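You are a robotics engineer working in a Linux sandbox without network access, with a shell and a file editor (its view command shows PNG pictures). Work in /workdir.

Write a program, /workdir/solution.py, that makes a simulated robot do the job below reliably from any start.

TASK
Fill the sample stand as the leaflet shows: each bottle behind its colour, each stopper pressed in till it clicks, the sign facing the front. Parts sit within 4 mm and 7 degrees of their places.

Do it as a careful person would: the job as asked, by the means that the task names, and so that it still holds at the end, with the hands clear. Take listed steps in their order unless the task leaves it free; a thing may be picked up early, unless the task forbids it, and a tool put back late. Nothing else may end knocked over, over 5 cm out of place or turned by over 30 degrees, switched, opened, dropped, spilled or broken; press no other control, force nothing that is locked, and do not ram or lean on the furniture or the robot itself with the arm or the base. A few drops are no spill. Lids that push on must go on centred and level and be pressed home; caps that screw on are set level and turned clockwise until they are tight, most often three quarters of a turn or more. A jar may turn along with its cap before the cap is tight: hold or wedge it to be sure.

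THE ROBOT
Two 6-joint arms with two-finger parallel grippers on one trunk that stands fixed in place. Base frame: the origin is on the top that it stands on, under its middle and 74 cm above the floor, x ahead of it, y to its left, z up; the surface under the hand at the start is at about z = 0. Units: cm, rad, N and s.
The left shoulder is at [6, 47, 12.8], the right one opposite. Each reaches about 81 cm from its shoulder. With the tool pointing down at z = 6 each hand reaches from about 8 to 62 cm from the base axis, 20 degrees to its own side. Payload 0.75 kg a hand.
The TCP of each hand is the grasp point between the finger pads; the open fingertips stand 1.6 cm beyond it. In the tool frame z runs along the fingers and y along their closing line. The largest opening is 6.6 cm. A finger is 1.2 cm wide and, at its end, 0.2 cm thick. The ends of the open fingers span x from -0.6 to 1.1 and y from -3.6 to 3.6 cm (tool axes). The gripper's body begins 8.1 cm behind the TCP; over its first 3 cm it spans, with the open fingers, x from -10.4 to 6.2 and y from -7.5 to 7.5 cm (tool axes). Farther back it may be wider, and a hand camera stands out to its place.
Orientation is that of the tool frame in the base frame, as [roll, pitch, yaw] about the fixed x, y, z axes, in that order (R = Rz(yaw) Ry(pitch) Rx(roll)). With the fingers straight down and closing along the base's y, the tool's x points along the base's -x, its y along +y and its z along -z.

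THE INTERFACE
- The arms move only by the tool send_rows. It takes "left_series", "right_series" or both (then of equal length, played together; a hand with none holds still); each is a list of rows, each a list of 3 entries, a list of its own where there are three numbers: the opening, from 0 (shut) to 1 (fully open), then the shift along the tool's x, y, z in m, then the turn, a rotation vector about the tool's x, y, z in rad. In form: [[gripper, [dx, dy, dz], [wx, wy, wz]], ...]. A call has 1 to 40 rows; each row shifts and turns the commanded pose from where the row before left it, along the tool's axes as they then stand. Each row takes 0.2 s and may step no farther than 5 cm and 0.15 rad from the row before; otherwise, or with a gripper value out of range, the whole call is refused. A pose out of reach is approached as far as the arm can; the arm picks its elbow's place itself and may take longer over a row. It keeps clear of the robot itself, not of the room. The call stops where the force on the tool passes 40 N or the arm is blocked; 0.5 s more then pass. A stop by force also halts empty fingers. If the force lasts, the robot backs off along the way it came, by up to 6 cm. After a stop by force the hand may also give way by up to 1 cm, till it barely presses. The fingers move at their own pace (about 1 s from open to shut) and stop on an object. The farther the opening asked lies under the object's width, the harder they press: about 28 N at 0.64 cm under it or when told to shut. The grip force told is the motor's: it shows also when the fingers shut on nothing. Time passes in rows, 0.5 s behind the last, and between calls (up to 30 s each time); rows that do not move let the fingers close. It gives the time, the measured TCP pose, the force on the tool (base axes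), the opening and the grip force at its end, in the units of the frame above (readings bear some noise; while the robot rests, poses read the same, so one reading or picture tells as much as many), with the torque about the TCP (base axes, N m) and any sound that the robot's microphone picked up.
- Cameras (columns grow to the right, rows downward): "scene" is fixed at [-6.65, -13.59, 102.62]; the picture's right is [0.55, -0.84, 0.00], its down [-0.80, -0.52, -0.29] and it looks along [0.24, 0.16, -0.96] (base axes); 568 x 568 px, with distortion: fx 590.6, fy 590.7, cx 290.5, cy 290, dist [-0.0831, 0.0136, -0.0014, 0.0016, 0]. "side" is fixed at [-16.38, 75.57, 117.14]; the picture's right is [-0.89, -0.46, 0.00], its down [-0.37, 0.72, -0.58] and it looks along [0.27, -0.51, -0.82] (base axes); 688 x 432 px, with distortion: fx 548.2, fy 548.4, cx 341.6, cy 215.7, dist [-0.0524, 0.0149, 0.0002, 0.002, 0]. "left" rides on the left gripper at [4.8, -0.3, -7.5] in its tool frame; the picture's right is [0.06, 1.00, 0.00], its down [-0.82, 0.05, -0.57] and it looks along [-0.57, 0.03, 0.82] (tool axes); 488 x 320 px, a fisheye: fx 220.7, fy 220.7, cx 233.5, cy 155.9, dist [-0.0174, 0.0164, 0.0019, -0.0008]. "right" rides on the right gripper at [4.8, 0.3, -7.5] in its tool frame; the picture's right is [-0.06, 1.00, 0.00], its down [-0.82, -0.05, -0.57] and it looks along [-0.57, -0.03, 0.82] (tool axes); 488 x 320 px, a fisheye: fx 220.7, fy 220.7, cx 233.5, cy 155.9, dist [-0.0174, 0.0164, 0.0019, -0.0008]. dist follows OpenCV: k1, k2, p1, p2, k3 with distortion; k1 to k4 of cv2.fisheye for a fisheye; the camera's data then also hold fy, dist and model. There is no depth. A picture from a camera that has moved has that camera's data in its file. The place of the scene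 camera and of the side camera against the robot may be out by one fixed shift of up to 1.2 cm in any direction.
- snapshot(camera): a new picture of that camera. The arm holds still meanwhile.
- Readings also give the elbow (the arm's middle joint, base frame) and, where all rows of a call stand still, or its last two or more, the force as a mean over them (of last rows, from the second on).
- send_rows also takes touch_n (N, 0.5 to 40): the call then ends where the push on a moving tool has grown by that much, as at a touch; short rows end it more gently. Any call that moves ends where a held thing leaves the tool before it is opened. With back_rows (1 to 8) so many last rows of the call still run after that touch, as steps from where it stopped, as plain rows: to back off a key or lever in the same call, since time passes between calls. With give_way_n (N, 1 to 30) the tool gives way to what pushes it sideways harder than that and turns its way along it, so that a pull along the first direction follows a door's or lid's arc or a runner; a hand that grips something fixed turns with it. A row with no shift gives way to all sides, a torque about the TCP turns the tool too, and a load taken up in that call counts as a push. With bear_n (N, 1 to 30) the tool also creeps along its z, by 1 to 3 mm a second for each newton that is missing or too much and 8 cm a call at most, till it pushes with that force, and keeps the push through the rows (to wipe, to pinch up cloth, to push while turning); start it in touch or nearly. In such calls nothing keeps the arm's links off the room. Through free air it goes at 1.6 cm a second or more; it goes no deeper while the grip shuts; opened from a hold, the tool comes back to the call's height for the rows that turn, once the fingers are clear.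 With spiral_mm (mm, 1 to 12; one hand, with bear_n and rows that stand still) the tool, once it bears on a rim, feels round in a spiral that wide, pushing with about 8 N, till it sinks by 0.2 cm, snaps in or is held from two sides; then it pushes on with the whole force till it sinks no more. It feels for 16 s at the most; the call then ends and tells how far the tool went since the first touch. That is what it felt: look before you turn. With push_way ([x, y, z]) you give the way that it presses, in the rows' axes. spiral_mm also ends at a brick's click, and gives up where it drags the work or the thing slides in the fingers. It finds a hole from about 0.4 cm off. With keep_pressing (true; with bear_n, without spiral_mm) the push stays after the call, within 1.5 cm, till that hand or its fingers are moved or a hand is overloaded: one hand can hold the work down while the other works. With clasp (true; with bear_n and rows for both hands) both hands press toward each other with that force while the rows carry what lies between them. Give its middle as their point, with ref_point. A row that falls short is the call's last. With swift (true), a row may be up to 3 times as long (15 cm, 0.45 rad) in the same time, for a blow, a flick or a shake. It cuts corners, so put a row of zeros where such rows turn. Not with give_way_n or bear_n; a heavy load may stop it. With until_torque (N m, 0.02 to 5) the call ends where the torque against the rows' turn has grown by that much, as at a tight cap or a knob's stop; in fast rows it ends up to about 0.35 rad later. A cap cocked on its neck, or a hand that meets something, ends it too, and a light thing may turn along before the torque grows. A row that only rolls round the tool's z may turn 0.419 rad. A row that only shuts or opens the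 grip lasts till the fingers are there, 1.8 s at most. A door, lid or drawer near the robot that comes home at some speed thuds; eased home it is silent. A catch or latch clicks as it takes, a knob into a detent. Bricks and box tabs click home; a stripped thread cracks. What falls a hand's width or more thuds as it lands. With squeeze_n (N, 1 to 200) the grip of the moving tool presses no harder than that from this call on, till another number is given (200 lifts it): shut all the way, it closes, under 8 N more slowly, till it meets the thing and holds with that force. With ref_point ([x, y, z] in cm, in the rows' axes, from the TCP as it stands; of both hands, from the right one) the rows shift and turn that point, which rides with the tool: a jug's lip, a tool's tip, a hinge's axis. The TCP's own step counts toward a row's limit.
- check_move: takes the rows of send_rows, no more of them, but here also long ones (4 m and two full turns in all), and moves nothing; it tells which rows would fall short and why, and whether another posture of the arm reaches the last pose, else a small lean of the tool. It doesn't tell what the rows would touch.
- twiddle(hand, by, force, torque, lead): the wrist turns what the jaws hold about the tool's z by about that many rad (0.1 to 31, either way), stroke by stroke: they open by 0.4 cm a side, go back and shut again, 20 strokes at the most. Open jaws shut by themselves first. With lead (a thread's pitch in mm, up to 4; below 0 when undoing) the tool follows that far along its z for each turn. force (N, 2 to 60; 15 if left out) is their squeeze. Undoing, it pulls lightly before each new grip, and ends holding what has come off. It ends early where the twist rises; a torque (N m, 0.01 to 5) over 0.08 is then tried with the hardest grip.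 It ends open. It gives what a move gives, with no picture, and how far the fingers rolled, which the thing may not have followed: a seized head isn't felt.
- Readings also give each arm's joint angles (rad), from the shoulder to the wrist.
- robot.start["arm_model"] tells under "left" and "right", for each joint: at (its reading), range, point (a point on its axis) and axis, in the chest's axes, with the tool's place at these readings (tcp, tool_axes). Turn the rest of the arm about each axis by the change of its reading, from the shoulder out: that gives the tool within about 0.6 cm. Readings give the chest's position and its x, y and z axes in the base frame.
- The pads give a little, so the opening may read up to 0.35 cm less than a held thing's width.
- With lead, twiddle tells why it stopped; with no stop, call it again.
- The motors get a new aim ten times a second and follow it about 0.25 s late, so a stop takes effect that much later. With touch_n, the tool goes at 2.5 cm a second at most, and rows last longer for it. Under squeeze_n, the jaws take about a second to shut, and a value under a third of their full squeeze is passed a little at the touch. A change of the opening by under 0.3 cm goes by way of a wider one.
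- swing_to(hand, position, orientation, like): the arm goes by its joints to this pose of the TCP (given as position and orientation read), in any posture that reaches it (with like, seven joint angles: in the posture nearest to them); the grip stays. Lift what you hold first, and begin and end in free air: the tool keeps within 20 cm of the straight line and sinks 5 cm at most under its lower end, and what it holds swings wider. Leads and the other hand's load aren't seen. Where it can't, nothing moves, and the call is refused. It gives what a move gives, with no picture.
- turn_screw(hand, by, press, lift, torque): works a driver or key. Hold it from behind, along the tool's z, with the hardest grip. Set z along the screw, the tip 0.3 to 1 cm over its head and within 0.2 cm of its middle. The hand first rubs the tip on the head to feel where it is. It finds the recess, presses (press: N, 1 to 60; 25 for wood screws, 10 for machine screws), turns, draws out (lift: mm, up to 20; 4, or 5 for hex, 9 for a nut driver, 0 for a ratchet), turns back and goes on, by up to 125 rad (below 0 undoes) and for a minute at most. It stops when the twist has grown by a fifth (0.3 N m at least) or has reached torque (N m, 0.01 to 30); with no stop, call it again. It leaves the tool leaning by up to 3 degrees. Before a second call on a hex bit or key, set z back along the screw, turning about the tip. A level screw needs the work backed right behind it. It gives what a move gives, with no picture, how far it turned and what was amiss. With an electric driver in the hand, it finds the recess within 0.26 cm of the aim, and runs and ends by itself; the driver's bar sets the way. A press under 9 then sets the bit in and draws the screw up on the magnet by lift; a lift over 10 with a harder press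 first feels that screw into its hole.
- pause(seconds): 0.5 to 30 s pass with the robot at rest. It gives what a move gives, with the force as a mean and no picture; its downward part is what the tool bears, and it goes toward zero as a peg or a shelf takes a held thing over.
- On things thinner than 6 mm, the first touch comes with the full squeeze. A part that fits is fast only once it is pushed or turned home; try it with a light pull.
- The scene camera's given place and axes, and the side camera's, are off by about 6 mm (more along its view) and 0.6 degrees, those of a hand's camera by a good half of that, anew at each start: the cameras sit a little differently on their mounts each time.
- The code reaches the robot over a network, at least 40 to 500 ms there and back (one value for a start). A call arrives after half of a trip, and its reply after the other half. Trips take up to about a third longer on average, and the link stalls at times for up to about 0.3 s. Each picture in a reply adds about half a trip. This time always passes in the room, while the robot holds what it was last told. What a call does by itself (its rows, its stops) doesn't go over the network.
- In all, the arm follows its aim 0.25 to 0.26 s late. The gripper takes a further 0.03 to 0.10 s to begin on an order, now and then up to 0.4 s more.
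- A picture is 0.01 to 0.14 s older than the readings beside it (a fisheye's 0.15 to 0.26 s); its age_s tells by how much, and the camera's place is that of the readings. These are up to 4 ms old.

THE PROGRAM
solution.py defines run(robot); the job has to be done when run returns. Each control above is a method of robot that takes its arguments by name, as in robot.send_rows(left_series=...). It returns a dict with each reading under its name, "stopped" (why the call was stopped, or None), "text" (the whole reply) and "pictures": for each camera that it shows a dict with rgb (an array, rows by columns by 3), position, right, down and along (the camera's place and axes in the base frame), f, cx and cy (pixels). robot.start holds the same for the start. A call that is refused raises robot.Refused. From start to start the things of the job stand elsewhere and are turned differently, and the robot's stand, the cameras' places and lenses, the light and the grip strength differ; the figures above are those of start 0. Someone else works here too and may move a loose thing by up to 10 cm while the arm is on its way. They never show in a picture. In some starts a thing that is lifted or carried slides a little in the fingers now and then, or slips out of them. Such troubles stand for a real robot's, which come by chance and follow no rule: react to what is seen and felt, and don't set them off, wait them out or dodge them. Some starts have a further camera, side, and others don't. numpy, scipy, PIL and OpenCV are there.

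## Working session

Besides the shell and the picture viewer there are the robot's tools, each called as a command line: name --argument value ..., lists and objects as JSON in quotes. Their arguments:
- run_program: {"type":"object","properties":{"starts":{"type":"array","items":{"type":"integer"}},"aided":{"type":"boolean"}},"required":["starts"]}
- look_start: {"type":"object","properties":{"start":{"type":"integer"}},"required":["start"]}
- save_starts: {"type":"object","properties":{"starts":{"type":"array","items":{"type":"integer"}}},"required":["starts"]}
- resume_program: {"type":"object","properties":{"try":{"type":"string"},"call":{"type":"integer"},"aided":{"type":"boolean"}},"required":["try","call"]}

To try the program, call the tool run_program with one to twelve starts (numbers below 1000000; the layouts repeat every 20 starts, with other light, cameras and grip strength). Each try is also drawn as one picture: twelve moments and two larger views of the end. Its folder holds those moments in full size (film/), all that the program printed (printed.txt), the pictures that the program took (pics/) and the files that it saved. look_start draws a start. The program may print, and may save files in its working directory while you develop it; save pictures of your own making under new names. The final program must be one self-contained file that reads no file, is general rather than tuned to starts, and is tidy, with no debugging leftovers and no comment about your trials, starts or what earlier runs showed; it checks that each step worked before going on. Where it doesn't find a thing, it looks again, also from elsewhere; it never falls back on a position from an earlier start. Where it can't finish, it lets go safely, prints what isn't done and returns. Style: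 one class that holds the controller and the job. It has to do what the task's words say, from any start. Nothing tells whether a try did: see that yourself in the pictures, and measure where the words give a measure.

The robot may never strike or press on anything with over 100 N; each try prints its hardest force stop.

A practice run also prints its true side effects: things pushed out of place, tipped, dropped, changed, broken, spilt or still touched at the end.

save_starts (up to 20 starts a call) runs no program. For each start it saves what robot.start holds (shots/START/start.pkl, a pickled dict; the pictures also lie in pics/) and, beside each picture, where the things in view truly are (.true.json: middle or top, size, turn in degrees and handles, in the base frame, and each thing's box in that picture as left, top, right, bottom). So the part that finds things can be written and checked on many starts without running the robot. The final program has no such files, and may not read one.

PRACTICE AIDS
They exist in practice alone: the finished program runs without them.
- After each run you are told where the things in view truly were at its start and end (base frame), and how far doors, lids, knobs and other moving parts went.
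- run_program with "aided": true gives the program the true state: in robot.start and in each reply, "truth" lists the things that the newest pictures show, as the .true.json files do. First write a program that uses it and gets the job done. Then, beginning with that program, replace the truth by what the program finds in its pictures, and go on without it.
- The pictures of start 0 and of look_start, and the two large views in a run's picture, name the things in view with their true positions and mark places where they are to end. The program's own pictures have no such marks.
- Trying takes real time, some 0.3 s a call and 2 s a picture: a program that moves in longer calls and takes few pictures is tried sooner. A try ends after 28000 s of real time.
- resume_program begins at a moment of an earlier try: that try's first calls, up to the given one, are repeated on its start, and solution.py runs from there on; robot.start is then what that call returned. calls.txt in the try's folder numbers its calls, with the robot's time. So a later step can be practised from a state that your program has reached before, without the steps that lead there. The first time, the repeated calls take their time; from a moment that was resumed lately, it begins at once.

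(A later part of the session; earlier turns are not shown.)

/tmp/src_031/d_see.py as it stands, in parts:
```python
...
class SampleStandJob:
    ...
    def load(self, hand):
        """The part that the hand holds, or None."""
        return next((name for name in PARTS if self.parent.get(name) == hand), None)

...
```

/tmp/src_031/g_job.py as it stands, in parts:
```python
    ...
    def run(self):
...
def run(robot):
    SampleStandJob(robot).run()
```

```bash
cd /workdir; grep -n "FORCED\|TROUBLE\|SET_DOWN\|DISLODGE\|RESTING\|LOOSE\|  true\|SEEK" runs/031_start324/out.txt | cut -c1-150 | uniq -f1 | head -120
```

```text
152:[132] FORCED DROP green at [39.08 -0.74 19.9]
153:[132] TROUBLE green has slipped out of the fingers
156:[135] SEEK green t=270.2
164:[143]   RESTING green near [29.75 -25.68 3.1] 3 views score -0.0 [27.25 -30.63 2.65 90.0 0.0]
165:[149]   RESTING green near [29.83 -30.21 3.1] 3 views score -0.0 [27.18 -31.26 2.65 90.0 0.0]
166:[155]   RESTING green near [29.69 -36.27 3.1] 3 views score -0.0 [27.19 -37.02 2.65 90.0 0.0]
176:[163]   RESTING green near [36.33 1.73 8.1] 3 views score 41.53 [36.48 1.88 7.95 0.0 0.0]
177:[163]      true galangal bottle [37.9 1.2 8.1] 0 -22.0
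255:[256] FORCED DROP stopper 1 at [28.75 -11.23 17.09]
256:[256] TROUBLE stopper 1 has slipped out of the fingers
259:[259] SEEK stopper 1 t=558.6
260:[261]    LOOSE cork stopper [30.6 -13.9 5.3] 0
273:[267]   RESTING stopper 1 near [32.18 -15.3 1.35] 3 views score 23.89 [29.45 -13.14 4.9 90.0 -105.0]
274:[267]      true cork stopper [30.6 -13.9 5.3] 0 -109.0
277:[276]   RESTING stopper 1 near [48.09 2.26 1.35] 3 views score 13.66 [45.99 6.01 4.85 180.0 0.0]
278:[283]   RESTING stopper 1 near [37.64 -26.74 2.75] 3 views score -0.0 [32.69 -31.69 2.25 0.0 0.0]
279:[283]      true cork stopper [35.8 -26.5 2.0] 0 -90.0
280:[283]      true cork stopper [35.8 -32.0 2.0] 0 -90.0
281:[289]   RESTING stopper 1 near [26.91 -39.06 2.75] 3 views score -0.0 [27.06 -37.41 2.25 0.0 0.0]
282:[289]      true cork stopper [30.2 -37.5 2.0] 0 -90.0
283:[295]   RESTING stopper 1 near [33.47 -12.01 5.35] 3 views score 25.95 [29.04 -13.13 4.9 90.0 -45.0]
284:[295]      true cork stopper [30.6 -13.9 5.3] 0 -109.0
287:[303]   RESTING stopper 1 near [36.36 -8.66 5.35] 3 views score 2.48 [33.41 -5.27 4.9 90.0 60.0]
288:[309]   RESTING stopper 1 near [40.41 -4.37 5.35] 3 views score 2.38 [36.36 -1.52 4.85 180.0 0.0]
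301:[317]   RESTING stopper 1 near [52.46 -30.02 1.35] 3 views score -0.0 [47.51 -34.97 1.3 0.0 0.0]
302:[324]   RESTING stopper 1 near [63.51 29.72 1.35] 3 views score 33.77 [68.46 26.92 1.35 90.0 -90.0]
305:[333]   RESTING stopper 1 near [55.56 -68.19 1.3] 3 views score 63.94 [52.11 -71.94 1.3 180.0 0.0]
308:[341]   RESTING stopper 1 near [35.6 -20.99 2.75] 3 views score -0.0 [32.75 -25.94 2.25 0.0 0.0]
309:[341]      true cork stopper [35.8 -26.5 2.0] 0 -90.0
310:[347]   RESTING stopper 1 near [25.49 -36.04 2.75] 3 views score -0.0 [27.29 -37.84 2.25 0.0 0.0]
311:[347]      true cork stopper [30.2 -32.0 2.0] 0 -90.0
312:[347]      true cork stopper [30.2 -37.5 2.0] 0 -90.0
313:[353]   RESTING stopper 1 near [37.31 -29.85 2.75] 3 views score -0.0 [32.81 -32.1 2.25 0.0 0.0]
314:[353]      true cork stopper [35.8 -26.5 2.0] 0 -90.0
315:[353]      true cork stopper [35.8 -32.0 2.0] 0 -90.0
316:[359]   RESTING stopper 1 near [19.23 -5.09 5.35] 3 views score -18.19 [24.26 -9.99 5.89 59.01 30.0]
317:[365]   RESTING stopper 1 near [23.51 -10.01 5.3] 3 views score 33.17 [28.46 -13.1 5.29 59.01 -90.0]
320:[374]   RESTING stopper 1 near [40.86 15.9 5.35] 3 views score -8.5 [43.65 10.89 5.89 59.01 -135.0]
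331:[382]   RESTING stopper 1 near [72.02 27.59 1.35] 3 views score 56.93 [70.82 26.74 1.35 90.0 -90.0]
334:[390]   RESTING stopper 1 near [66.74 29.28 1.35] 3 views score 39.92 [70.64 26.78 1.35 90.0 -90.0]
337:[398]   RESTING stopper 1 near [29.12 7.98 5.35] 3 views score -12.25 [34.09 3.12 5.89 59.01 75.0]
338:[404]   RESTING stopper 1 near [36.1 13.43 5.35] 3 views score -5.49 [41.11 8.54 5.89 59.01 45.0]
339:[410]   RESTING stopper 1 near [33.81 10.92 5.35] 3 views score -6.91 [38.78 7.1 5.74 59.01 75.0]
348:[418]   RESTING stopper 1 near [44.37 6.92 5.35] 3 views score 12.24 [46.17 6.17 4.85 180.0 0.0]
349:[424]   RESTING stopper 1 near [44.49 14.86 5.35] 3 views score -0.0 [43.14 9.91 4.85 0.0 0.0]
362:[433]   RESTING stopper 1 near [72.55 -41.58 1.35] 3 views score 23.64 [77.57 -43.16 1.35 90.0 45.0]
365:[443]   RESTING stopper 1 near [3.4 7.71 1.35] 3 views score 0.0 [-1.55 2.76 1.3 0.0 0.0]
366:[450]   RESTING stopper 1 near [24.62 -33.14 2.75] 3 views score -0.0 [27.17 -37.64 2.25 0.0 0.0]
367:[450]      true cork stopper [30.2 -32.0 2.0] 0 -90.0
368:[456]   RESTING stopper 1 near [32.19 -37.36 2.75] 3 views score -0.0 [27.39 -37.96 2.25 0.0 0.0]
369:[456]      true cork stopper [30.2 -32.0 2.0] 0 -90.0
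370:[456]      true cork stopper [35.8 -32.0 2.0] 0 -90.0
371:[456]      true cork stopper [30.2 -37.5 2.0] 0 -90.0
372:[462]   RESTING stopper 1 near [19.02 -1.7 5.35] 3 views score -54.2 [24.0 -6.29 1.35 90.0 -75.0]
373:[469]   RESTING stopper 1 near [24.46 3.45 5.35] 3 views score -12.77 [28.4 -1.57 5.59 59.01 -60.0]
382:[478]   RESTING stopper 1 near [11.27 70.46 1.35] 3 views score 71.94 [13.82 75.41 1.3 180.0 0.0]
385:[486]   RESTING stopper 1 near [32.73 51.38 1.35] 3 views score -171.27 [33.09 52.94 1.44 59.01 45.0]
396:[495]   RESTING stopper 1 near [14.78 -67.41 1.35] 3 views score 65.12 [16.58 -72.21 1.3 180.0 0.0]
399:[504]   RESTING stopper 1 near [44.02 11.05 5.35] 3 views score 10.49 [46.93 7.13 4.9 90.0 -165.0]
400:[511]   RESTING stopper 1 near [29.97 -8.04 5.35] 3 views score 37.55 [30.04 -12.16 4.9 90.0 -45.0]
401:[511]      true cork stopper [30.6 -13.9 5.3] 0 -109.0
416:[521]   RESTING stopper 1 near [30.6 -41.4 1.35] 3 views score -0.0 [27.0 -37.2 2.25 0.0 0.0]
417:[521]      true cork stopper [30.2 -37.5 2.0] 0 -90.0
418:[527]   RESTING stopper 1 near [53.36 -41.9 1.35] 3 views score -49.12 [48.31 -36.95 1.35 90.0 180.0]
419:[533]   RESTING stopper 1 near [65.1 -63.66 1.35] 3 views score -47.1 [61.55 -68.7 1.35 90.0 -60.0]
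420:[539]   RESTING stopper 1 near [36.99 -32.86 2.75] 3 views score -0.0 [32.94 -32.26 2.25 0.0 0.0]
421:[539]      true cork stopper [35.8 -26.5 2.0] 0 -90.0
422:[539]      true cork stopper [30.2 -32.0 2.0] 0 -90.0
423:[539]      true cork stopper [35.8 -32.0 2.0] 0 -90.0
424:[545]   RESTING stopper 1 near [26.12 -25.51 2.75] 3 views score -0.0 [27.32 -30.46 2.25 0.0 0.0]
425:[545]      true cork stopper [30.2 -26.5 2.0] 0 -90.0
426:[551]   RESTING stopper 1 near [29.88 -18.07 5.3] 3 views score 25.56 [29.03 -13.2 4.9 90.0 -60.0]
427:[551]      true cork stopper [30.6 -13.9 5.3] 0 -109.0
430:[559]   RESTING stopper 1 near [23.73 -17.79 5.35] 3 views score 32.46 [28.7 -13.09 4.9 90.0 -75.0]
433:[567]   RESTING stopper 1 near [36.73 -12.98 5.35] 3 views score -0.0 [31.78 -8.93 4.85 0.0 0.0]
434:[567]      true cork stopper [30.6 -13.9 5.3] 0 -109.0
445:[575]   RESTING stopper 1 near [73.48 -11.03 1.35] 3 views score 82.14 [78.28 -7.48 1.35 90.0 90.0]
448:[583]   RESTING stopper 1 near [52.47 -48.34 1.35] 3 views score -0.0 [47.52 -43.69 1.3 0.0 0.0]
449:[589]   RESTING stopper 1 near [41.41 -35.71 1.35] 3 views score -0.0 [43.06 -40.66 1.3 0.0 0.0]
450:[589]      true cork stopper [35.8 -32.0 2.0] 0 -90.0
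451:[595]   RESTING stopper 1 near [28.8 -12.42 5.35] 3 views score 34.91 [28.85 -13.1 4.99 59.01 -60.0]
452:[595]      true cork stopper [30.6 -13.9 5.3] 0 -109.0
455:[604]   RESTING stopper 1 near [44.41 0.45 5.35] 3 views score 9.86 [43.45 3.21 4.99 59.01 135.0]
468:[614]   RESTING stopper 1 near [0.27 -17.03 1.35] 3 views score -174.4 [-4.74 -21.47 1.44 59.01 135.0]
469:[620]   RESTING stopper 1 near [35.6 -41.06 1.35] 3 views score -0.0 [30.65 -37.01 2.25 0.0 0.0]
470:[620]      true cork stopper [30.2 -37.5 2.0] 0 -90.0
471:[626]   RESTING stopper 1 near [29.09 -23.41 2.75] 3 views score -0.0 [27.29 -26.41 2.25 0.0 0.0]
472:[626]      true cork stopper [30.2 -26.5 2.0] 0 -90.0
473:[632]   RESTING stopper 1 near [34.21 -34.29 2.75] 3 views score -0.0 [29.26 -38.49 2.25 0.0 0.0]
474:[632]      true cork stopper [30.2 -32.0 2.0] 0 -90.0
475:[632]      true cork stopper [35.8 -32.0 2.0] 0 -90.0
476:[632]      true cork stopper [30.2 -37.5 2.0] 0 -90.0
477:[638]   RESTING stopper 1 near [18.72 -12.64 5.35] 3 views score -17.65 [23.65 -11.66 5.89 59.01 105.0]
478:[644]   RESTING stopper 1 near [28.11 -1.54 5.35] 3 views score -0.0 [28.86 -6.49 4.85 0.0 0.0]
479:[650]   RESTING stopper 1 near [25.5 -6.5 5.3] 3 views score 19.62 [30.02 -11.55 4.9 90.0 -75.0]
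488:[658]   RESTING stopper 1 near [31.44 -52.29 1.35] 3 views score -162.75 [31.53 -49.57 1.44 59.01 15.0]
489:[664]   RESTING stopper 1 near [13.13 -70.41 1.35] 3 views score 65.95 [10.88 -75.36 1.3 180.0 0.0]
502:[676]   RESTING stopper 1 near [13.55 8.78 1.35] 3 views score -125.18 [12.65 13.73 1.3 180.0 0.0]
503:[683]   RESTING stopper 1 near [73.88 -16.67 1.35] 3 views score 59.16 [77.83 -11.78 1.35 90.0 60.0]
506:[691]   RESTING stopper 1 near [33.96 -0.2 5.35] 3 views score -0.0 [29.91 -5.15 4.85 0.0 0.0]
507:[697]   RESTING stopper 1 near [29.84 -4.65 5.35] 3 views score -0.0 [25.64 -9.6 4.85 0.0 0.0]
508:[704]   RESTING stopper 1 near [39.24 11.89 5.35] 3 views score -0.0 [42.84 7.69 4.85 0.0 0.0]
509:[704] TROUBLE not found: stopper 1
512:[707] SEEK stopper 1 t=1751.5
513:[709]    LOOSE cork stopper [30.6 -13.9 5.3] 0
526:[715]   RESTING stopper 1 near [39.46 -32.92 1.35] 3 views score -0.0 [34.51 -33.22 2.25 0.0 0.0]
527:[715]      true cork stopper [35.8 -32.0 2.0] 0 -90.0
528:[721]   RESTING stopper 1 near [32.12 -15.3 1.35] 3 views score 23.81 [29.27 -13.0 4.9 90.0 -90.0]
529:[721]      true cork stopper [30.6 -13.9 5.3] 0 -109.0
532:[729]   RESTING stopper 1 near [38.92 -39.68 1.35] 3 views score -0.0 [42.97 -43.28 1.3 0.0 0.0]
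533:[735]   RESTING stopper 1 near [37.49 -24.27 2.75] 3 views score -0.0 [32.84 -26.37 2.25 0.0 0.0]
534:[735]      true cork stopper [35.8 -26.5 2.0] 0 -90.0
535:[741]   RESTING stopper 1 near [33.46 -11.88 5.35] 3 views score 23.73 [29.03 -13.15 4.9 90.0 -45.0]
536:[741]      true cork stopper [30.6 -13.9 5.3] 0 -109.0
539:[749]   RESTING stopper 1 near [36.42 -8.65 5.35] 3 views score 2.16 [32.97 -4.97 5.89 59.01 90.0]
540:[755]   RESTING stopper 1 near [40.34 -4.55 5.35] 3 views score 2.47 [36.29 -1.4 4.85 180.0 0.0]
553:[763]   RESTING stopper 1 near [52.46 -30.09 1.35] 3 views score -0.0 [47.51 -35.04 1.3 0.0 0.0]
554:[770]   RESTING stopper 1 near [62.58 30.29 1.35] 3 views score 32.32 [67.53 26.89 1.35 90.0 -90.0]
557:[779]   RESTING stopper 1 near [53.9 -33.27 1.35] 3 views score -51.6 [48.85 -32.52 1.35 90.0 180.0]
558:[785]   RESTING stopper 1 near [35.46 -21.09 2.75] 3 views score -0.0 [30.51 -26.04 2.25 0.0 0.0]
```

```bash
cd /workdir; awk '/SET_DOWN right stopper 2 t=1377/,/SEEK stopper 2|FETCH stopper 2/' runs/031_start322/out.txt | cut -c1-220 | head -70; echo; grep -n -B12 -A12 "black has slipped" runs/031_start325/out.txt | tail -30 | cut -c1-220; grep -B10 -A12 "yellow has slipped" runs/031_start321/out.txt | cut -c1-220
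```

```text
[588] SET_DOWN right stopper 2 t=1377.4
[590]     r stopper 2 ok 15/0.62 16/0.62 14/0.50 15/0.65 14/0.61 14/0.54 16/0.64 16/0.67 11/0.44 11/0.50 d=0.03   err [-0.06 1.83 -0.42] tilt 1.1/64
[591]   settled in 1 [-0.13 0.11 0.1]
     [592] stopped in row 7 (right hand): touch
[592]   lowered right -0.43 F [0.1 0.3 3.1]
[592] RELEASE right stopper 2 t=1390.1
[596] FETCH sign t=1395.9
[599]     r sign ok 73/0.89 74/0.90 d=0.02   err [-0.25 1.49 -0.0] tilt 0.1/0 dyaw 0.1
[599] GRASP right sign [46.76 -37.07 13.62 -1.57 0.3] t=1414.4
[601]   settled in 1 [0.03 -0.07 0.25]
[602]     r sign ok 33/0.97 d=0.00   err [-0.25 1.49 -0.0] tilt 0.1/0 dyaw 0.1
[603]   lowered right 0.10 F [1.3 1.4 2.4]
[605] TROUBLE sign has slipped out of the fingers
[605] RECOVER t=1434.0
     [606] stopped in row 2 (right hand): the held thing left the tool
[606] TROUBLE the left arm was stopped: stopped in row 2 (right hand): the held thing left the tool; the commanded pose is now the measured one
[606] RECOVER t=1434.9
[609] FETCH sign t=1440.0
[609] FIND sign t=1440.0
[611]    LOOSE cork stopper [11.8 -13.7 1.3] 60
[611]       search stand 0.83 [28.9 2.44 -4.48]
[611]     s stand ok 270/0.93 270/0.93 d=0.01   err [-0.23 1.45 0.01] tilt 0.1/0 dyaw 0.5
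[611]       search sign 0.63 [45.7 -31.8 93.55]
[611]       search sign 0.63 [45.7 -31.8 93.55]
[611]     s sign ok 94/0.55 d=0.23   err [-0.53 1.73 -1.0] tilt 0.0/10 dyaw 1.2
[611] FETCH sign t=1444.6
[613]     r sign ok 47/0.59 38/0.47 d=0.07   err [-0.6 1.76 -1.0] tilt 0.0/10 dyaw 1.9
[613] GRASP right sign [45.89 -40.39 13.63 -1.54 0.3] t=1462.8
[615]   settled in 1 [-0.11 0.02 0.0]
[616]     r sign FAIL 17/0.77 d=0.00   err [-0.6 1.76 -1.0] tilt 0.0/10 dyaw 1.9
[617]   lowered right 0.05 F [0.2 -0.3 1.3]
[619] DELIVER right sign t=1483.9
[619] HAND_OVER right t=1483.9
[621]   settled in 1 [-0.05 0.09 0.2]
[621] SEND_OBSERVER right [24.43 -7.67 27.22 -1.05 0.3] [20.0 0.0 14.0 -1.05 3.14] t=1492.5
[623]     l sign FAIL 32/0.25 25/0.19 27/0.20 34/0.24 23/0.18 37/0.26 28/0.21 34/0.25 19/0.15 24/0.19 d=0.00   err [-0.55 1.99 -0.49] tilt 0.5/10 dyaw -0.2
[623] GRASP left sign [17.85 3.68 27.44 -1.05 0.46] t=1500.3
[625]   settled in 1 [-0.11 0.0 -0.13]
[626]     l sign ok 56/0.74 51/0.69 50/0.69 50/0.69 50/0.68 49/0.66 20/0.56 56/0.73 14/0.47 55/0.71 d=0.16   err [-0.46 2.03 -0.66] tilt 1.1/10 dyaw -0.3
[627]   settled in 1 [0.02 -0.02 0.03]
[628]     l sign ok 52/0.70 50/0.69 52/0.72 51/0.71 50/0.69 49/0.68 35/0.62 54/0.71 17/0.53 57/0.75 d=0.10   err [-0.4 1.97 -0.72] tilt 1.8/10 dyaw -0.4
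[629]   lowered left -0.01 F [2.2 -5.6 1.8]
[633] DELIVER left sign t=1526.6
[634] SEND_OBSERVER left [24.82 6.38 15.36 -0.08 0.44] [29.04 6.04 2.06 -0.08 3.14] t=1529.5
[636]     r stand ok 214/0.95 d=0.01   err [-0.24 1.43 0.01] tilt 0.1/0 dyaw 0.5
[636]     r sign ok 47/0.29 49/0.28 34/0.20 60/0.36 46/0.29 47/0.28 27/0.17 155/0.95 18/0.12 38/0.20 d=0.93   err [-0.05 1.53 0.07] tilt 8.0/8 dyaw -0.1
[637]     l stand ok 69/0.96 d=0.00   err [-0.24 1.43 0.01] tilt 0.1/0 dyaw 0.5
[637]     l sign ok 32/0.97 31/0.94 28/0.90 32/0.91 34/0.92 29/0.94 23/0.79 31/0.76 8/0.44 22/0.29 d=0.00   err [-0.18 1.51 0.07] tilt 8.0/8 dyaw -0.1
[637] INSERT left sign [24.82 6.38 15.36 -0.08 0.44] t=1535.9
[642]   settled in 4 [-0.01 0.08 0.26]
[643]     r stand ok 199/0.92 d=0.01   err [-0.24 1.42 0.01] tilt 0.1/0 dyaw 0.5
[643]     r sign ok 109/0.92 108/0.96 53/0.45 64/0.56 109/0.92 108/0.91 35/0.30 38/0.34 25/0.21 26/0.21 d=0.06   err [-0.05 1.46 -0.03] tilt 0.2/0 dyaw -0.4
[644]     l stand ok 38/0.73 d=0.00   err [-0.24 1.42 0.01] tilt 0.1/0 dyaw 0.5
[644]     l sign ok 29/0.78 25/0.78 28/0.85 26/0.79 29/0.78 25/0.78 9/0.47 35/0.70 0/0.00 24/0.35 d=0.00   err [-0.05 1.45 -0.02] tilt 0.2/0 dyaw -0.4
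[648]   settled in 4 [-0.06 0.05 -0.12]
[649]     r stand ok 197/0.91 d=0.00   err [-0.24 1.42 0.01] tilt 0.1/0 dyaw 0.5
[649]     r sign ok 107/0.92 58/0.52 50/0.49 64/0.56 100/0.87 81/0.72 40/0.35 29/0.26 19/0.16 24/0.20 d=0.03   err [-0.01 1.48 0.05] tilt 0.1/0 dyaw -0.3
[650]     l stand ok 41/0.79 d=0.00   err [-0.24 1.43 0.01] tilt 0.1/0 dyaw 0.5
[650]     l sign ok 27/0.82 25/0.76 27/0.79 21/0.70 29/0.78 24/0.75 13/0.57 35/0.70 0/0.00 24/0.34 d=0.00   err [-0.03 1.45 0.05] tilt 0.0/0 dyaw -0.2
[650]   OVER sign est miss [-0.08 0.01 2.85] rel err [0.2 0.04 0.04]
     [651] stopped in row 6 (left hand): touch
     [653] stopped in row 4 (left hand): touch
[653]   lowered left -0.06 F [-0.8 2.7 -1.4]
[653] RELEASE left sign stand t=1564.0
[658]     r stand ok 190/0.91 d=0.02   err [-0.22 1.43 0.01] tilt 0.1/0 dyaw 0.4
[658]     r sign ok 106/0.91 107/0.89 107/0.91 106/0.91 105/0.91 104/0.92 d=0.13   err [-0.11 1.45 0.0] tilt 0.5/0 dyaw 0.4
[659]     l stand ok 82/0.85 d=0.01   err [-0.23 1.44 0.01] tilt 0.1/0 dyaw 0.4
[659]     l sign ok 75/0.89 17/0.24 53/0.73 75/0.89 75/0.89 14/0.19 d=0.04   err [-0.1 1.49 -0.0] tilt 0.3/0 dyaw 0.4
[659] FETCH stopper 2 t=1573.1

218-[208]       search black 0.26 [41.3 2.74 0.74]
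219-[208]       search black 0.03 [13.25 7.76 3.55]
220-[214]   RESTING black near [50.2 12.35 1.7] 3 views score 42.36 [50.35 12.45 1.7 90.0 -90.0]
221-[214]      true clove bottle [50.3 12.8 1.7] 90 1.0
--
235-[229] RELEASE left black t=413.5
236-[241]   RESTING black near [15.85 -8.03 1.7] 3 views score 38.94 [15.72 -8.31 1.7 90.0 -135.0]
237-[241]      true clove bottle [15.6 -7.6 1.7] 90 -44.0
238-[241]     r black ok 44/0.66 d=0.13   err [0.25 -0.71 0.01] tilt 90.0/90
239-[241] FETCH black t=444.4
240-[243]     r black ok 60/0.91 60/0.91 d=0.09   err [0.18 -0.72 -0.05] tilt 90.8/90
241-[243] GRASP right black [14.96 -9.17 2.56 0.8 0.75] t=452.6
242-[246]   settled in 2 [0.06 -0.03 -0.18]
243-[247]     r black ok 51/0.73 52/0.74 d=0.03   err [0.18 -0.69 -0.07] tilt 90.7/90
244-[248]   lowered right -0.11 F [0.2 1.3 1.4]
245-[250] DELIVER right black t=470.2
246-[250] SET_DOWN right black t=470.2
247:[251] TROUBLE black has slipped out of the fingers
248-[251] RECOVER t=476.7
249-     [252] stopped in row 2 (right hand): the held thing left the tool
250-[252] TROUBLE the left arm was stopped: stopped in row 2 (right hand): the held thing left the tool; the commanded pose is now the measured one
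251-[252] RECOVER t=477.6
252-[255] FETCH black t=482.4
253-[255] SEEK black t=482.4
254-[258]    LOOSE clove bottle [8.6 -17.9 1.7] 90
255-[258]       search stand 0.71 [28.76 6.18 -3.72]
256-[258]     s stand ok 317/0.95 317/0.95 d=0.00   err [0.15 -0.52 0.0] tilt 0.0/0 dyaw 0.3
257-[258]       search tray 0.88 [33.5 -22.38 89.26]
258-[258]       search black 0.13 [29.03 -29.8 3.61]
259-[258]       search black 0.26 [41.65 2.43 -0.74]
[72]     l yellow ok 73/0.77 37/0.37 47/0.47 42/0.47 44/0.49 50/0.51 42/0.42 40/0.62 13/0.27 17/0.38 d=0.06   err [0.21 0.24 -0.01] tilt 1.7/1
[72] INSERT left yellow [30.31 8.9 7.29 -1.41 0.01] t=167.9
[77]   settled in 4 [-0.0 -0.04 -0.03]
[78]     l stand ok 134/0.94 d=0.00   err [0.35 0.24 0.0] tilt 0.1/0 dyaw -0.0
[78]     l yellow ok 74/0.78 45/0.45 53/0.54 33/0.37 30/0.36 37/0.37 35/0.33 36/0.53 14/0.32 15/0.35 d=0.00   err [0.26 0.22 -0.03] tilt 0.1/0
[78]   OVER yellow est miss [0.05 -0.01 3.57] rel err [0.03 -0.09 -0.03]
     [79] stopped in row 7 (left hand): touch
     [80] stopped in row 3 (left hand): touch
[80]   lowered left 2.15 F [-0.8 2.4 0.6]
     [82] the left tool went since the first touch: [0.08, -0.01, 0.16]
[83] TROUBLE yellow has slipped out of the fingers
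[83] RECOVER t=205.5
[86] FETCH yellow t=210.8
[88]     l yellow ok 46/0.57 d=0.14   err [0.39 0.14 -0.13] tilt 0.3/0
[88] FETCH orange t=215.5
[90]     l orange ok 99/0.81 97/0.80 d=0.02   err [0.31 0.3 0.0] tilt 0.0/0
[90]     l brown ok 53/0.82 53/0.82 d=0.02   err [0.18 0.28 0.0] tilt 0.0/0
[90]     l black ok 56/0.85 56/0.85 d=0.01   err [0.23 0.2 -0.0] tilt 0.0/0
[90] GRASP left orange [28.75 23.66 5.83 -0.26 0.2] t=220.7
[93]   settled in 2 [0.03 -0.03 -0.06]
[94]     l orange ok 94/0.83 94/0.83 d=0.00   err [0.29 0.28 -0.0] tilt 0.0/0
[95]   lowered left 0.00 F [0.4 0.2 1.5]
[97] DELIVER left orange t=238.3
```

```bash
cd /workdir; awk '/FORCED DROP stopper 2/,/\[402\]/' runs/031_start322/out.txt | grep -v "search\|stand ok\|settled" | cut -c1-190 | head -150
```

```text
[211] FORCED DROP stopper 2 at [31.82 -31.55 16.99]
[211] TROUBLE stopper 2 has slipped out of the fingers
[211] RECOVER t=448.8
[214] FETCH stopper 2 t=453.9
[214] SEEK stopper 2 t=453.9
[222]   RESTING stopper 2 near [58.38 -25.08 1.35] 3 views score -0.0 [56.13 -20.58 1.3 0.0 0.0]
[229]   RESTING stopper 2 near [53.09 70.09 1.35] 3 views score 78.74 [58.14 75.07 1.35 90.0 15.0]
[229]     l stopper 2 FAIL 8/0.20 d=0.00   err [42.14 73.67 -8.45] tilt 90.0/0
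[231]     l stopper 2 FAIL 0/0.00 d=0.00   err [42.14 73.67 -8.45] tilt 90.0/0
[239]   RESTING stopper 2 near [-3.47 -57.96 1.35] 3 views score 71.79 [-8.42 -58.11 1.3 180.0 0.0]
[239]     r stopper 2 FAIL 9/0.33 d=0.00   err [-38.52 -20.61 -0.7] tilt 180.0/0
[242]     r stopper 2 FAIL 7/0.17 d=0.00   err [-38.52 -20.61 -0.7] tilt 180.0/0
[248]   RESTING stopper 2 near [29.8 -35.83 2.7] 3 views score 86.68 [30.18 -35.87 2.39 59.01 -150.0]
[248]      true cork stopper [30.2 -32.0 2.0] 0 -90.0
[248]      true cork stopper [30.1 -37.5 2.0] 0 -89.0
[248]     r stopper 2 ok 28/0.70 d=0.05   err [0.08 1.58 0.4] tilt 59.1/0
[248] FETCH stopper 2 t=568.6
     [249] every row is in reach
     [250] right hand would fall short: row 17 (row 17: the arm would meet the robot's body; short by 1.9 cm and 0.017 rad; no clear posture reaches the last pose from here; it does with the
     [251] every row is in reach
[253]     r stopper 2 ok 35/0.88 38/0.95 d=0.03   err [0.08 1.61 0.38] tilt 59.0/0
[253]     r sign ok 129/0.98 128/0.98 d=0.04   err [-0.21 1.54 -0.0] tilt 0.1/0 dyaw 0.1
     [254] every row is in reach
     [255] right hand would fall short: row 14, 15 (row 14: the arm would meet the robot's body; short by 0.6 cm and 0.0 rad; no clear posture reaches the last pose from here; it does with t
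     [256] every row is in reach
[256] GRASP right stopper 2 [29.58 -36.25 3.8 0.51 0.3] t=575.4
[260]     r stopper 2 ok 26/0.65 27/0.68 d=0.01   err [0.08 1.58 0.37] tilt 59.0/0
[261]   lowered right -0.06 F [0.0 0.4 2.3]
[263] DELIVER right stopper 2 t=589.1
[265]     r yellow FAIL 0/0.00 d=0.00   err [-0.11 1.51 0.01] tilt 0.0/0
[265]     r stopper 2 ok 18/0.72 12/0.52 14/0.58 18/0.75 0/0.00 0/0.00 17/0.85 13/0.54 17/0.85 16/0.67 d=0.07   err [0.21 1.1 -0.11] tilt 1.3/57
[265] INSERT right stopper 2 [21.62 2.01 10.99 -0.6 0.73] t=595.3
[268]     r yellow FAIL 15/0.71 d=0.00   err [-0.12 1.5 0.01] tilt 0.0/0
[268]     r stopper 2 ok 20/0.83 14/0.61 13/0.54 19/0.79 18/0.75 13/0.46 16/0.80 15/0.62 18/0.90 17/0.71 d=0.02   err [0.27 1.14 0.01] tilt 0.6/58
[268]   OVER stopper 2 est miss [-0.03 0.05 2.19] rel err [0.41 -0.33 -0.01]
     [269] stopped in row 7 (right hand): touch
     [270] stopped in row 4 (right hand): touch
[270]   lowered right 0.97 F [-1.3 -2.2 0.8]
     [272] the right tool went since the first touch: [-0.19, 0.5, -0.31]
[274]     r yellow FAIL 0/0.00 d=0.00   err [-0.21 1.61 0.01] tilt 0.0/0
[274]     r stopper 2 ok 13/0.65 12/0.50 11/0.46 13/0.65 13/0.65 0/0.00 14/0.70 15/0.62 12/0.60 12/0.48 d=0.07   err [0.2 1.2 -0.09] tilt 1.6/67
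[277]     r yellow FAIL 11/0.69 d=0.00   err [-0.21 1.6 0.01] tilt 0.0/0
[277]     r stopper 2 ok 18/0.75 13/0.52 11/0.44 15/0.79 14/0.74 17/0.68 15/0.75 13/0.54 13/0.65 13/0.50 d=0.02   err [0.19 1.21 -0.14] tilt 0.5/66
[277]   OVER stopper 2 est miss [-0.01 0.01 2.15] rel err [0.43 -0.36 -0.15]
     [278] stopped in row 7 (right hand): touch
     [279] stopped in row 4 (right hand): touch
[279]   lowered right 0.75 F [-0.2 0.1 0.9]
     [281] the right tool went since the first touch: [0.0, 0.01, -0.02]
[283]     r yellow FAIL 11/0.73 d=0.00   err [-0.3 1.6 0.01] tilt 0.0/0
[283]     r stopper 2 ok 14/0.74 17/0.68 10/0.40 14/0.74 13/0.68 13/0.65 15/0.75 14/0.58 13/0.65 13/0.50 d=0.05   err [0.18 1.11 -0.21] tilt 2.6/66
[286]     r yellow FAIL 0/0.00 d=0.00   err [-0.31 1.59 0.01] tilt 0.0/0
[286]     r stopper 2 ok 13/0.68 14/0.54 9/0.36 12/0.63 12/0.63 10/0.43 14/0.70 13/0.54 14/0.70 12/0.48 d=0.01   err [0.21 1.18 0.0] tilt 0.8/64
[286]   OVER stopper 2 est miss [0.0 0.0 2.19] rel err [0.55 -0.37 -0.01]
     [287] stopped in row 7 (right hand): touch
     [288] stopped in row 4 (right hand): touch
[288]   lowered right 0.95 F [-2.0 -2.7 -1.3]
     [290] the right tool went since the first touch: [-0.01, 0.03, -0.14]
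[292]     r yellow FAIL 0/0.00 d=0.00   err [-0.3 1.6 0.01] tilt 0.0/0
[292]     r stopper 2 FAIL 11/0.52 8/0.38 7/0.27 7/0.37 12/0.57 0/0.00 12/0.55 9/0.39 9/0.45 9/0.35 d=0.00   err [0.25 1.14 -0.13] tilt 1.5/71
[292] TROUBLE stopper 2 does not go in
[292] RECOVER t=684.5
[294] DELIVER right stopper 2 t=688.7
[296]     r yellow FAIL 0/0.00 d=0.00   err [-0.3 1.59 0.01] tilt 0.0/0
[296]     r stopper 2 FAIL 8/0.40 9/0.45 9/0.38 9/0.50 10/0.48 0/0.00 8/0.40 9/0.38 15/0.58 9/0.35 d=0.00   err [0.1 0.97 -0.11] tilt 1.3/71
[296] INSERT right stopper 2 [21.29 1.71 10.9 -1.12 0.65] t=691.2
[300]     r yellow FAIL 0/0.00 d=0.00   err [-0.3 1.58 0.01] tilt 0.0/0
[300]     r stopper 2 FAIL 7/0.32 9/0.45 0/0.00 10/0.59 9/0.39 0/0.00 6/0.30 7/0.30 12/0.46 7/0.28 d=0.00   err [0.07 0.98 -0.04] tilt 0.4/70
[300]   OVER stopper 2 est miss [-0.02 -0.0 2.04] rel err [0.41 -0.57 -0.05]
     [301] stopped in row 8 (right hand): touch
     [303] stopped in row 3 (right hand): touch
[303]   lowered right 0.69 F [-0.1 -0.7 2.7]
     [305] the right tool went since the first touch: [-0.17, 0.11, -0.02]
[307]     r yellow FAIL 16/1.00 d=0.00   err [-0.29 1.59 0.01] tilt 0.0/0
[307]     r stopper 2 FAIL 11/0.55 11/0.55 7/0.29 8/0.40 11/0.50 0/0.00 11/0.55 10/0.42 13/0.50 8/0.35 d=0.00   err [0.07 1.05 -0.1] tilt 1.7/68
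[310]     r yellow FAIL 0/0.00 d=0.00   err [-0.31 1.6 0.01] tilt 0.0/0
[310]     r stopper 2 FAIL 10/0.48 9/0.45 6/0.23 10/0.53 9/0.41 0/0.00 7/0.35 12/0.48 14/0.54 8/0.32 d=0.00   err [0.01 1.03 -0.1] tilt 0.5/66
[310]   OVER stopper 2 est miss [0.01 0.03 2.19] rel err [0.36 -0.54 -0.11]
     [311] stopped in row 8 (right hand): touch
     [312] stopped in row 4 (right hand): touch
[312]   lowered right 0.69 F [-1.1 -0.9 0.3]
     [314] the right tool went since the first touch: [0.12, -0.11, -0.01]
[316]     r yellow FAIL 0/0.00 d=0.00   err [-0.2 1.61 0.01] tilt 0.0/0
[316]     r stopper 2 ok 13/0.62 13/0.65 10/0.40 11/0.55 6/0.22 13/0.65 13/0.65 13/0.54 16/0.62 12/0.52 d=0.15   err [0.01 1.04 -0.25] tilt 2.7/63
[320]     r yellow FAIL 0/0.00 d=0.00   err [-0.2 1.6 0.01] tilt 0.0/0
[320]     r stopper 2 ok 13/0.65 14/0.70 5/0.19 15/0.62 7/0.24 0/0.00 14/0.70 10/0.42 14/0.54 10/0.42 d=0.02   err [0.01 1.09 -0.21] tilt 0.3/60
[320]   OVER stopper 2 est miss [0.02 -0.02 2.18] rel err [0.25 -0.49 -0.22]
     [321] stopped in row 8 (right hand): touch
     [322] stopped in row 4 (right hand): touch
[322]   lowered right 0.69 F [-0.2 0.1 1.5]
     [324] the right tool went since the first touch: [-0.24, 0.29, -0.06]
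[326]     r yellow FAIL 18/0.90 d=0.00   err [-0.2 1.62 0.01] tilt 0.0/0
[326]     r stopper 2 ok 14/0.70 14/0.70 5/0.19 14/0.70 14/0.70 15/0.75 14/0.70 14/0.58 18/0.69 16/0.70 d=0.03   err [-0.0 1.08 -0.31] tilt 0.7/61
[326] TROUBLE stopper 2 does not go in
[326] RECOVER t=786.2
[328] DELIVER right stopper 2 t=790.6
[330]     r yellow FAIL 0/0.00 d=0.00   err [-0.2 1.63 0.01] tilt 0.0/0
[330]     r stopper 2 ok 13/0.65 10/0.50 5/0.19 11/0.55 11/0.55 0/0.00 11/0.55 12/0.50 11/0.44 15/0.62 d=0.01   err [0.16 1.24 -0.27] tilt 1.7/60
[330] INSERT right stopper 2 [21.62 2.04 11.06 -0.6 0.62] t=793.6
[334]     r yellow FAIL 0/0.00 d=0.00   err [-0.21 1.63 0.01] tilt 0.0/0
[334]     r stopper 2 FAIL 10/0.50 7/0.35 5/0.19 13/0.59 12/0.60 0/0.00 9/0.45 9/0.36 11/0.42 7/0.29 d=0.00   err [0.13 1.19 -0.3] tilt 0.3/60
[334]   OVER stopper 2 est miss [0.04 -0.05 2.19] rel err [0.38 -0.41 -0.31]
     [335] stopped in row 7 (right hand): touch
     [336] stopped in row 3 (right hand): touch
[336]   lowered right 0.72 F [-0.6 -1.7 0.3]
     [338] the right tool went since the first touch: [0.08, -0.02, -0.1]
[340]     r yellow FAIL 0/0.00 d=0.00   err [-0.31 1.62 0.01] tilt 0.0/0
[340]     r stopper 2 FAIL 10/0.50 9/0.45 0/0.00 11/0.55 9/0.43 10/0.50 11/0.55 11/0.44 12/0.48 10/0.42 d=0.00   err [0.18 1.19 -0.25] tilt 1.5/62
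[345]     r yellow FAIL 0/0.00 d=0.00   err [-0.32 1.62 0.01] tilt 0.0/0
[345]     r stopper 2 ok 13/0.62 10/0.50 5/0.19 14/0.70 13/0.65 11/0.52 12/0.60 12/0.48 14/0.50 9/0.36 d=0.07   err [0.18 1.25 -0.22] tilt 0.5/63
[348]     r yellow FAIL 0/0.00 d=0.00   err [-0.32 1.63 0.01] tilt 0.0/0
[348]     r stopper 2 ok 12/0.60 9/0.45 0/0.00 12/0.57 12/0.57 10/0.50 12/0.60 12/0.48 18/0.64 10/0.40 d=0.04   err [0.1 1.25 -0.17] tilt 0.2/63
[348]   OVER stopper 2 est miss [0.01 0.03 2.21] rel err [0.45 -0.34 -0.19]
     [349] stopped in row 7 (right hand): touch
     [350] stopped in row 4 (right hand): touch
[350]   lowered right 0.80 F [0.0 1.7 0.2]
     [352] the right tool went since the first touch: [0.02, -0.07, -0.14]
[354]     r yellow FAIL 0/0.00 d=0.00   err [-0.22 1.51 0.01] tilt 0.0/0
[354]     r stopper 2 FAIL 11/0.52 9/0.45 0/0.00 5/0.25 11/0.52 11/0.46 11/0.55 8/0.32 12/0.46 8/0.33 d=0.00   err [0.14 1.24 -0.18] tilt 1.5/64
[357]     r yellow FAIL 0/0.00 d=0.00   err [-0.23 1.51 0.01] tilt 0.0/0
[357]     r stopper 2 ok 12/0.57 9/0.43 0/0.00 12/0.57 14/0.67 12/0.50 12/0.60 10/0.42 16/0.57 7/0.27 d=0.07   err [0.17 1.16 -0.1] tilt 0.2/64
[357]   OVER stopper 2 est miss [-0.01 0.05 2.29] rel err [0.42 -0.31 -0.11]
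     [358] stopped in row 7 (right hand): touch
     [359] stopped in row 5 (right hand): touch
[359]   lowered right 0.82 F [-0.2 -0.9 0.5]
     [361] the right tool went since the first touch: [-0.05, -0.08, -0.12]
[363]     r yellow FAIL 0/0.00 d=0.00   err [-0.22 1.52 0.01] tilt 0.0/0
[363]     r stopper 2 FAIL 10/0.48 9/0.45 7/0.26 9/0.45 0/0.00 9/0.45 11/0.55 10/0.42 10/0.40 8/0.32 d=0.00   err [0.09 1.24 -0.16] tilt 1.1/64
[363] TROUBLE stopper 2 does not go in
[363] RECOVER t=893.6
[365] DELIVER right stopper 2 t=897.9
[365] SET_DOWN right stopper 2 t=897.9
[367]     r stopper 2 FAIL 10/0.50 11/0.55 7/0.27 14/0.58 0/0.00 0/0.00 10/0.50 7/0.28 16/0.64 10/0.40 d=0.00   err [0.16 1.48 -0.03] tilt 2.3/62
     [369] stopped in row 7 (right hand): touch
[369]   lowered right -0.11 F [0.4 0.0 -0.2]
[369] RELEASE right stopper 2 t=906.4
[373] FETCH stopper 2 t=912.2
[375]     r stopper 2 FAIL 19/0.47 15/0.38 d=0.00   err [0.19 1.59 -0.0] tilt 0.0/60
[375]     r stopper 2 FAIL 19/0.47 15/0.38 d=0.00   err [0.19 1.59 -0.0] tilt 0.0/60
[377]     r stopper 2 ok 31/0.78 31/0.78 d=0.07   err [0.23 1.54 -0.0] tilt 0.0/60
[377] GRASP right stopper 2 [11.85 -11.9 3.08 1.31 0.2] t=922.4
[380]     r stopper 2 FAIL 12/0.30 14/0.35 d=0.00   err [0.23 1.54 -0.0] tilt 0.0/60
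[380] TROUBLE stopper 2 is not under the fingers
[380] RECOVER t=930.1
[383] FETCH stopper 2 t=935.1
[385]     r stopper 2 ok 23/0.57 24/0.60 d=0.05   err [0.2 1.5 -0.0] tilt 0.0/60
[385] GRASP right stopper 2 [11.79 -11.94 3.08 1.83 0.2] t=938.7
[388]     r stopper 2 ok 20/0.50 21/0.53 d=0.05   err [0.23 1.54 -0.01] tilt 0.0/60
[389]   lowered right 0.04 F [-0.9 0.3 1.1]
[390] TROUBLE stopper 2 was not gripped
[390] RECOVER t=949.1
```

```bash
cd /workdir; cat > dev/slips.py <<'E'
import glob,pickle,re,numpy as np
for f in sorted(glob.glob('/workdir/runs/*/out.txt')):
    L=open(f).read().split('\n'); run=f.split('/')[3]
    if int(run[:3])<15: continue
    for i,l in enumerate(L):
        if 'has slipped' in l and not any('FORCED' in x for x in L[max(i-2,0):i]):
            n=int(l[1:l.index(']')]); log=pickle.load(open(f.replace('out.txt','log.pkl'),'rb'))[0]
            print(run,l)
            for k in range(n-3,n+2):
                name,a,r=log[k]
                if name=='send_rows':
                    h=next(iter(a)).split('_')[0]
                    print('     ',k,h,len(a[h+'_series']),{x:v for x,v in a.items() if 'series' not in x and x!='push_way'},r['t'],r[h+'_position'],r[h+'_width'],r[h+'_gripper_force'],(r['stopped'] or '')[:60],r.get('heard',''))
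E
python dev/slips.py; ls runs | wc -l; ls runs/*/out.txt | wc -l; grep -l slipped runs/029*/printed.txt
```

```text
019_start66 [57] TROUBLE yellow has slipped out of the fingers
      54 left 14 {'touch_n': 6} 156.1 [21.3, 40.43, 5.72] 5.0 0.1  
      55 left 2 {} 157.6 [21.23, 40.47, 5.62] 3.26 20.2  
      56 left 9 {} 160.3 [21.36, 40.44, 11.78] 3.26 20.4  
      57 left 23 {} 163.1 [22.42, 31.77, 19.72] 0.0 15.3 stopped in row 10 (left hand): the held thing left the tool; thud
      58 left 2 {} 164.8 [22.4, 31.85, 19.68] 2.0 0.0  
020_start74 [251] TROUBLE stopper 2 has slipped out of the fingers
      248 right 8 {} 573.0 [30.47, -27.97, 7.83] 2.54 19.9  
      249 right 18 {} 577.8 [17.75, -0.76, 9.67] 2.54 20.1  
      251 right 7 {} 580.8 [16.95, -0.78, 4.61] 0.0 12.7 stopped in row 7 (right hand): the held thing left the tool; 
      252 left 2 {} 581.8 [24.78, 63.31, 28.35] 6.6 0.0  
027_start1106 [58] TROUBLE yellow has slipped out of the fingers
      55 left 14 {'touch_n': 6} 144.2 [21.3, 40.41, 5.8] 5.0 0.0  
      56 left 2 {} 145.7 [21.32, 40.47, 5.73] 3.24 33.1  
      57 left 9 {} 148.2 [21.3, 40.51, 11.85] 3.24 33.3  
      58 left 23 {} 150.4 [21.76, 36.85, 19.54] 0.0 24.1 stopped in row 8 (left hand): the held thing left the tool;  
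      59 left 2 {} 151.8 [21.71, 36.97, 19.54] 2.0 0.0  
030_start313 [289] TROUBLE black has slipped out of the fingers
      286 left 15 {'touch_n': 6} 679.9 [29.99, 30.45, 5.79] 4.99 0.0  
      287 left 2 {} 681.3 [29.91, 30.45, 5.67] 3.22 33.5  
      288 left 9 {} 683.8 [29.87, 30.42, 11.47] 3.22 32.9  
      289 left 23 {} 689.4 [15.8, -0.92, 11.9] 0.0 22.4  thud
      290 left 2 {} 690.7 [15.83, -0.82, 11.62] 2.0 0.1  
031_start321 [83] TROUBLE yellow has slipped out of the fingers
      80 left 8 {'touch_n': 4} 184.2 [29.91, 8.76, 9.45] 2.63 21.8 stopped in row 3 (left hand): the force on the tool changed  
      81 left 8 {'bear_n': 8} 186.5 [29.94, 8.72, 9.45] 2.63 21.9  
      82 left 8 {'bear_n': 10, 'spiral_mm': 4} 203.5 [30.0, 8.7, 9.64] 2.46 21.8  
      83 left 6 {} 205.5 [29.91, 9.0, 11.09] 2.44 22.4  
      84 left 2 {} 206.9 [29.94, 9.04, 11.21] 4.45 0.0  
031_start322 [605] TROUBLE sign has slipped out of the fingers
      603 right 12 {'touch_n': 6} 1430.4 [47.18, -38.52, 14.21] 2.96 0.0  
      604 right 2 {} 1431.8 [47.18, -38.55, 14.06] 0.73 33.4  
      605 right 8 {} 1434.0 [47.36, -38.51, 18.87] 0.0 26.4  
      606 left 2 {} 1434.9 [23.4, 62.58, 28.18] 6.6 0.1 stopped in row 2 (right hand): the held thing left the tool; 
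031_start325 [251] TROUBLE black has slipped out of the fingers
      248 right 15 {'touch_n': 6} 466.5 [15.7, -8.76, 2.88] 5.01 0.0  
      249 right 2 {} 467.9 [15.73, -8.8, 2.79] 3.22 31.1  
      250 right 9 {} 470.2 [15.76, -8.99, 8.27] 3.22 31.2  
      251 right 27 {} 476.7 [13.11, -5.68, 12.1] 1.04 0.0  
      252 left 2 {} 477.6 [23.16, 65.17, 27.13] 6.6 0.1 stopped in row 2 (right hand): the held thing left the tool; 
113
90
runs/029_start208/printed.txt
runs/029_start210/printed.txt
```

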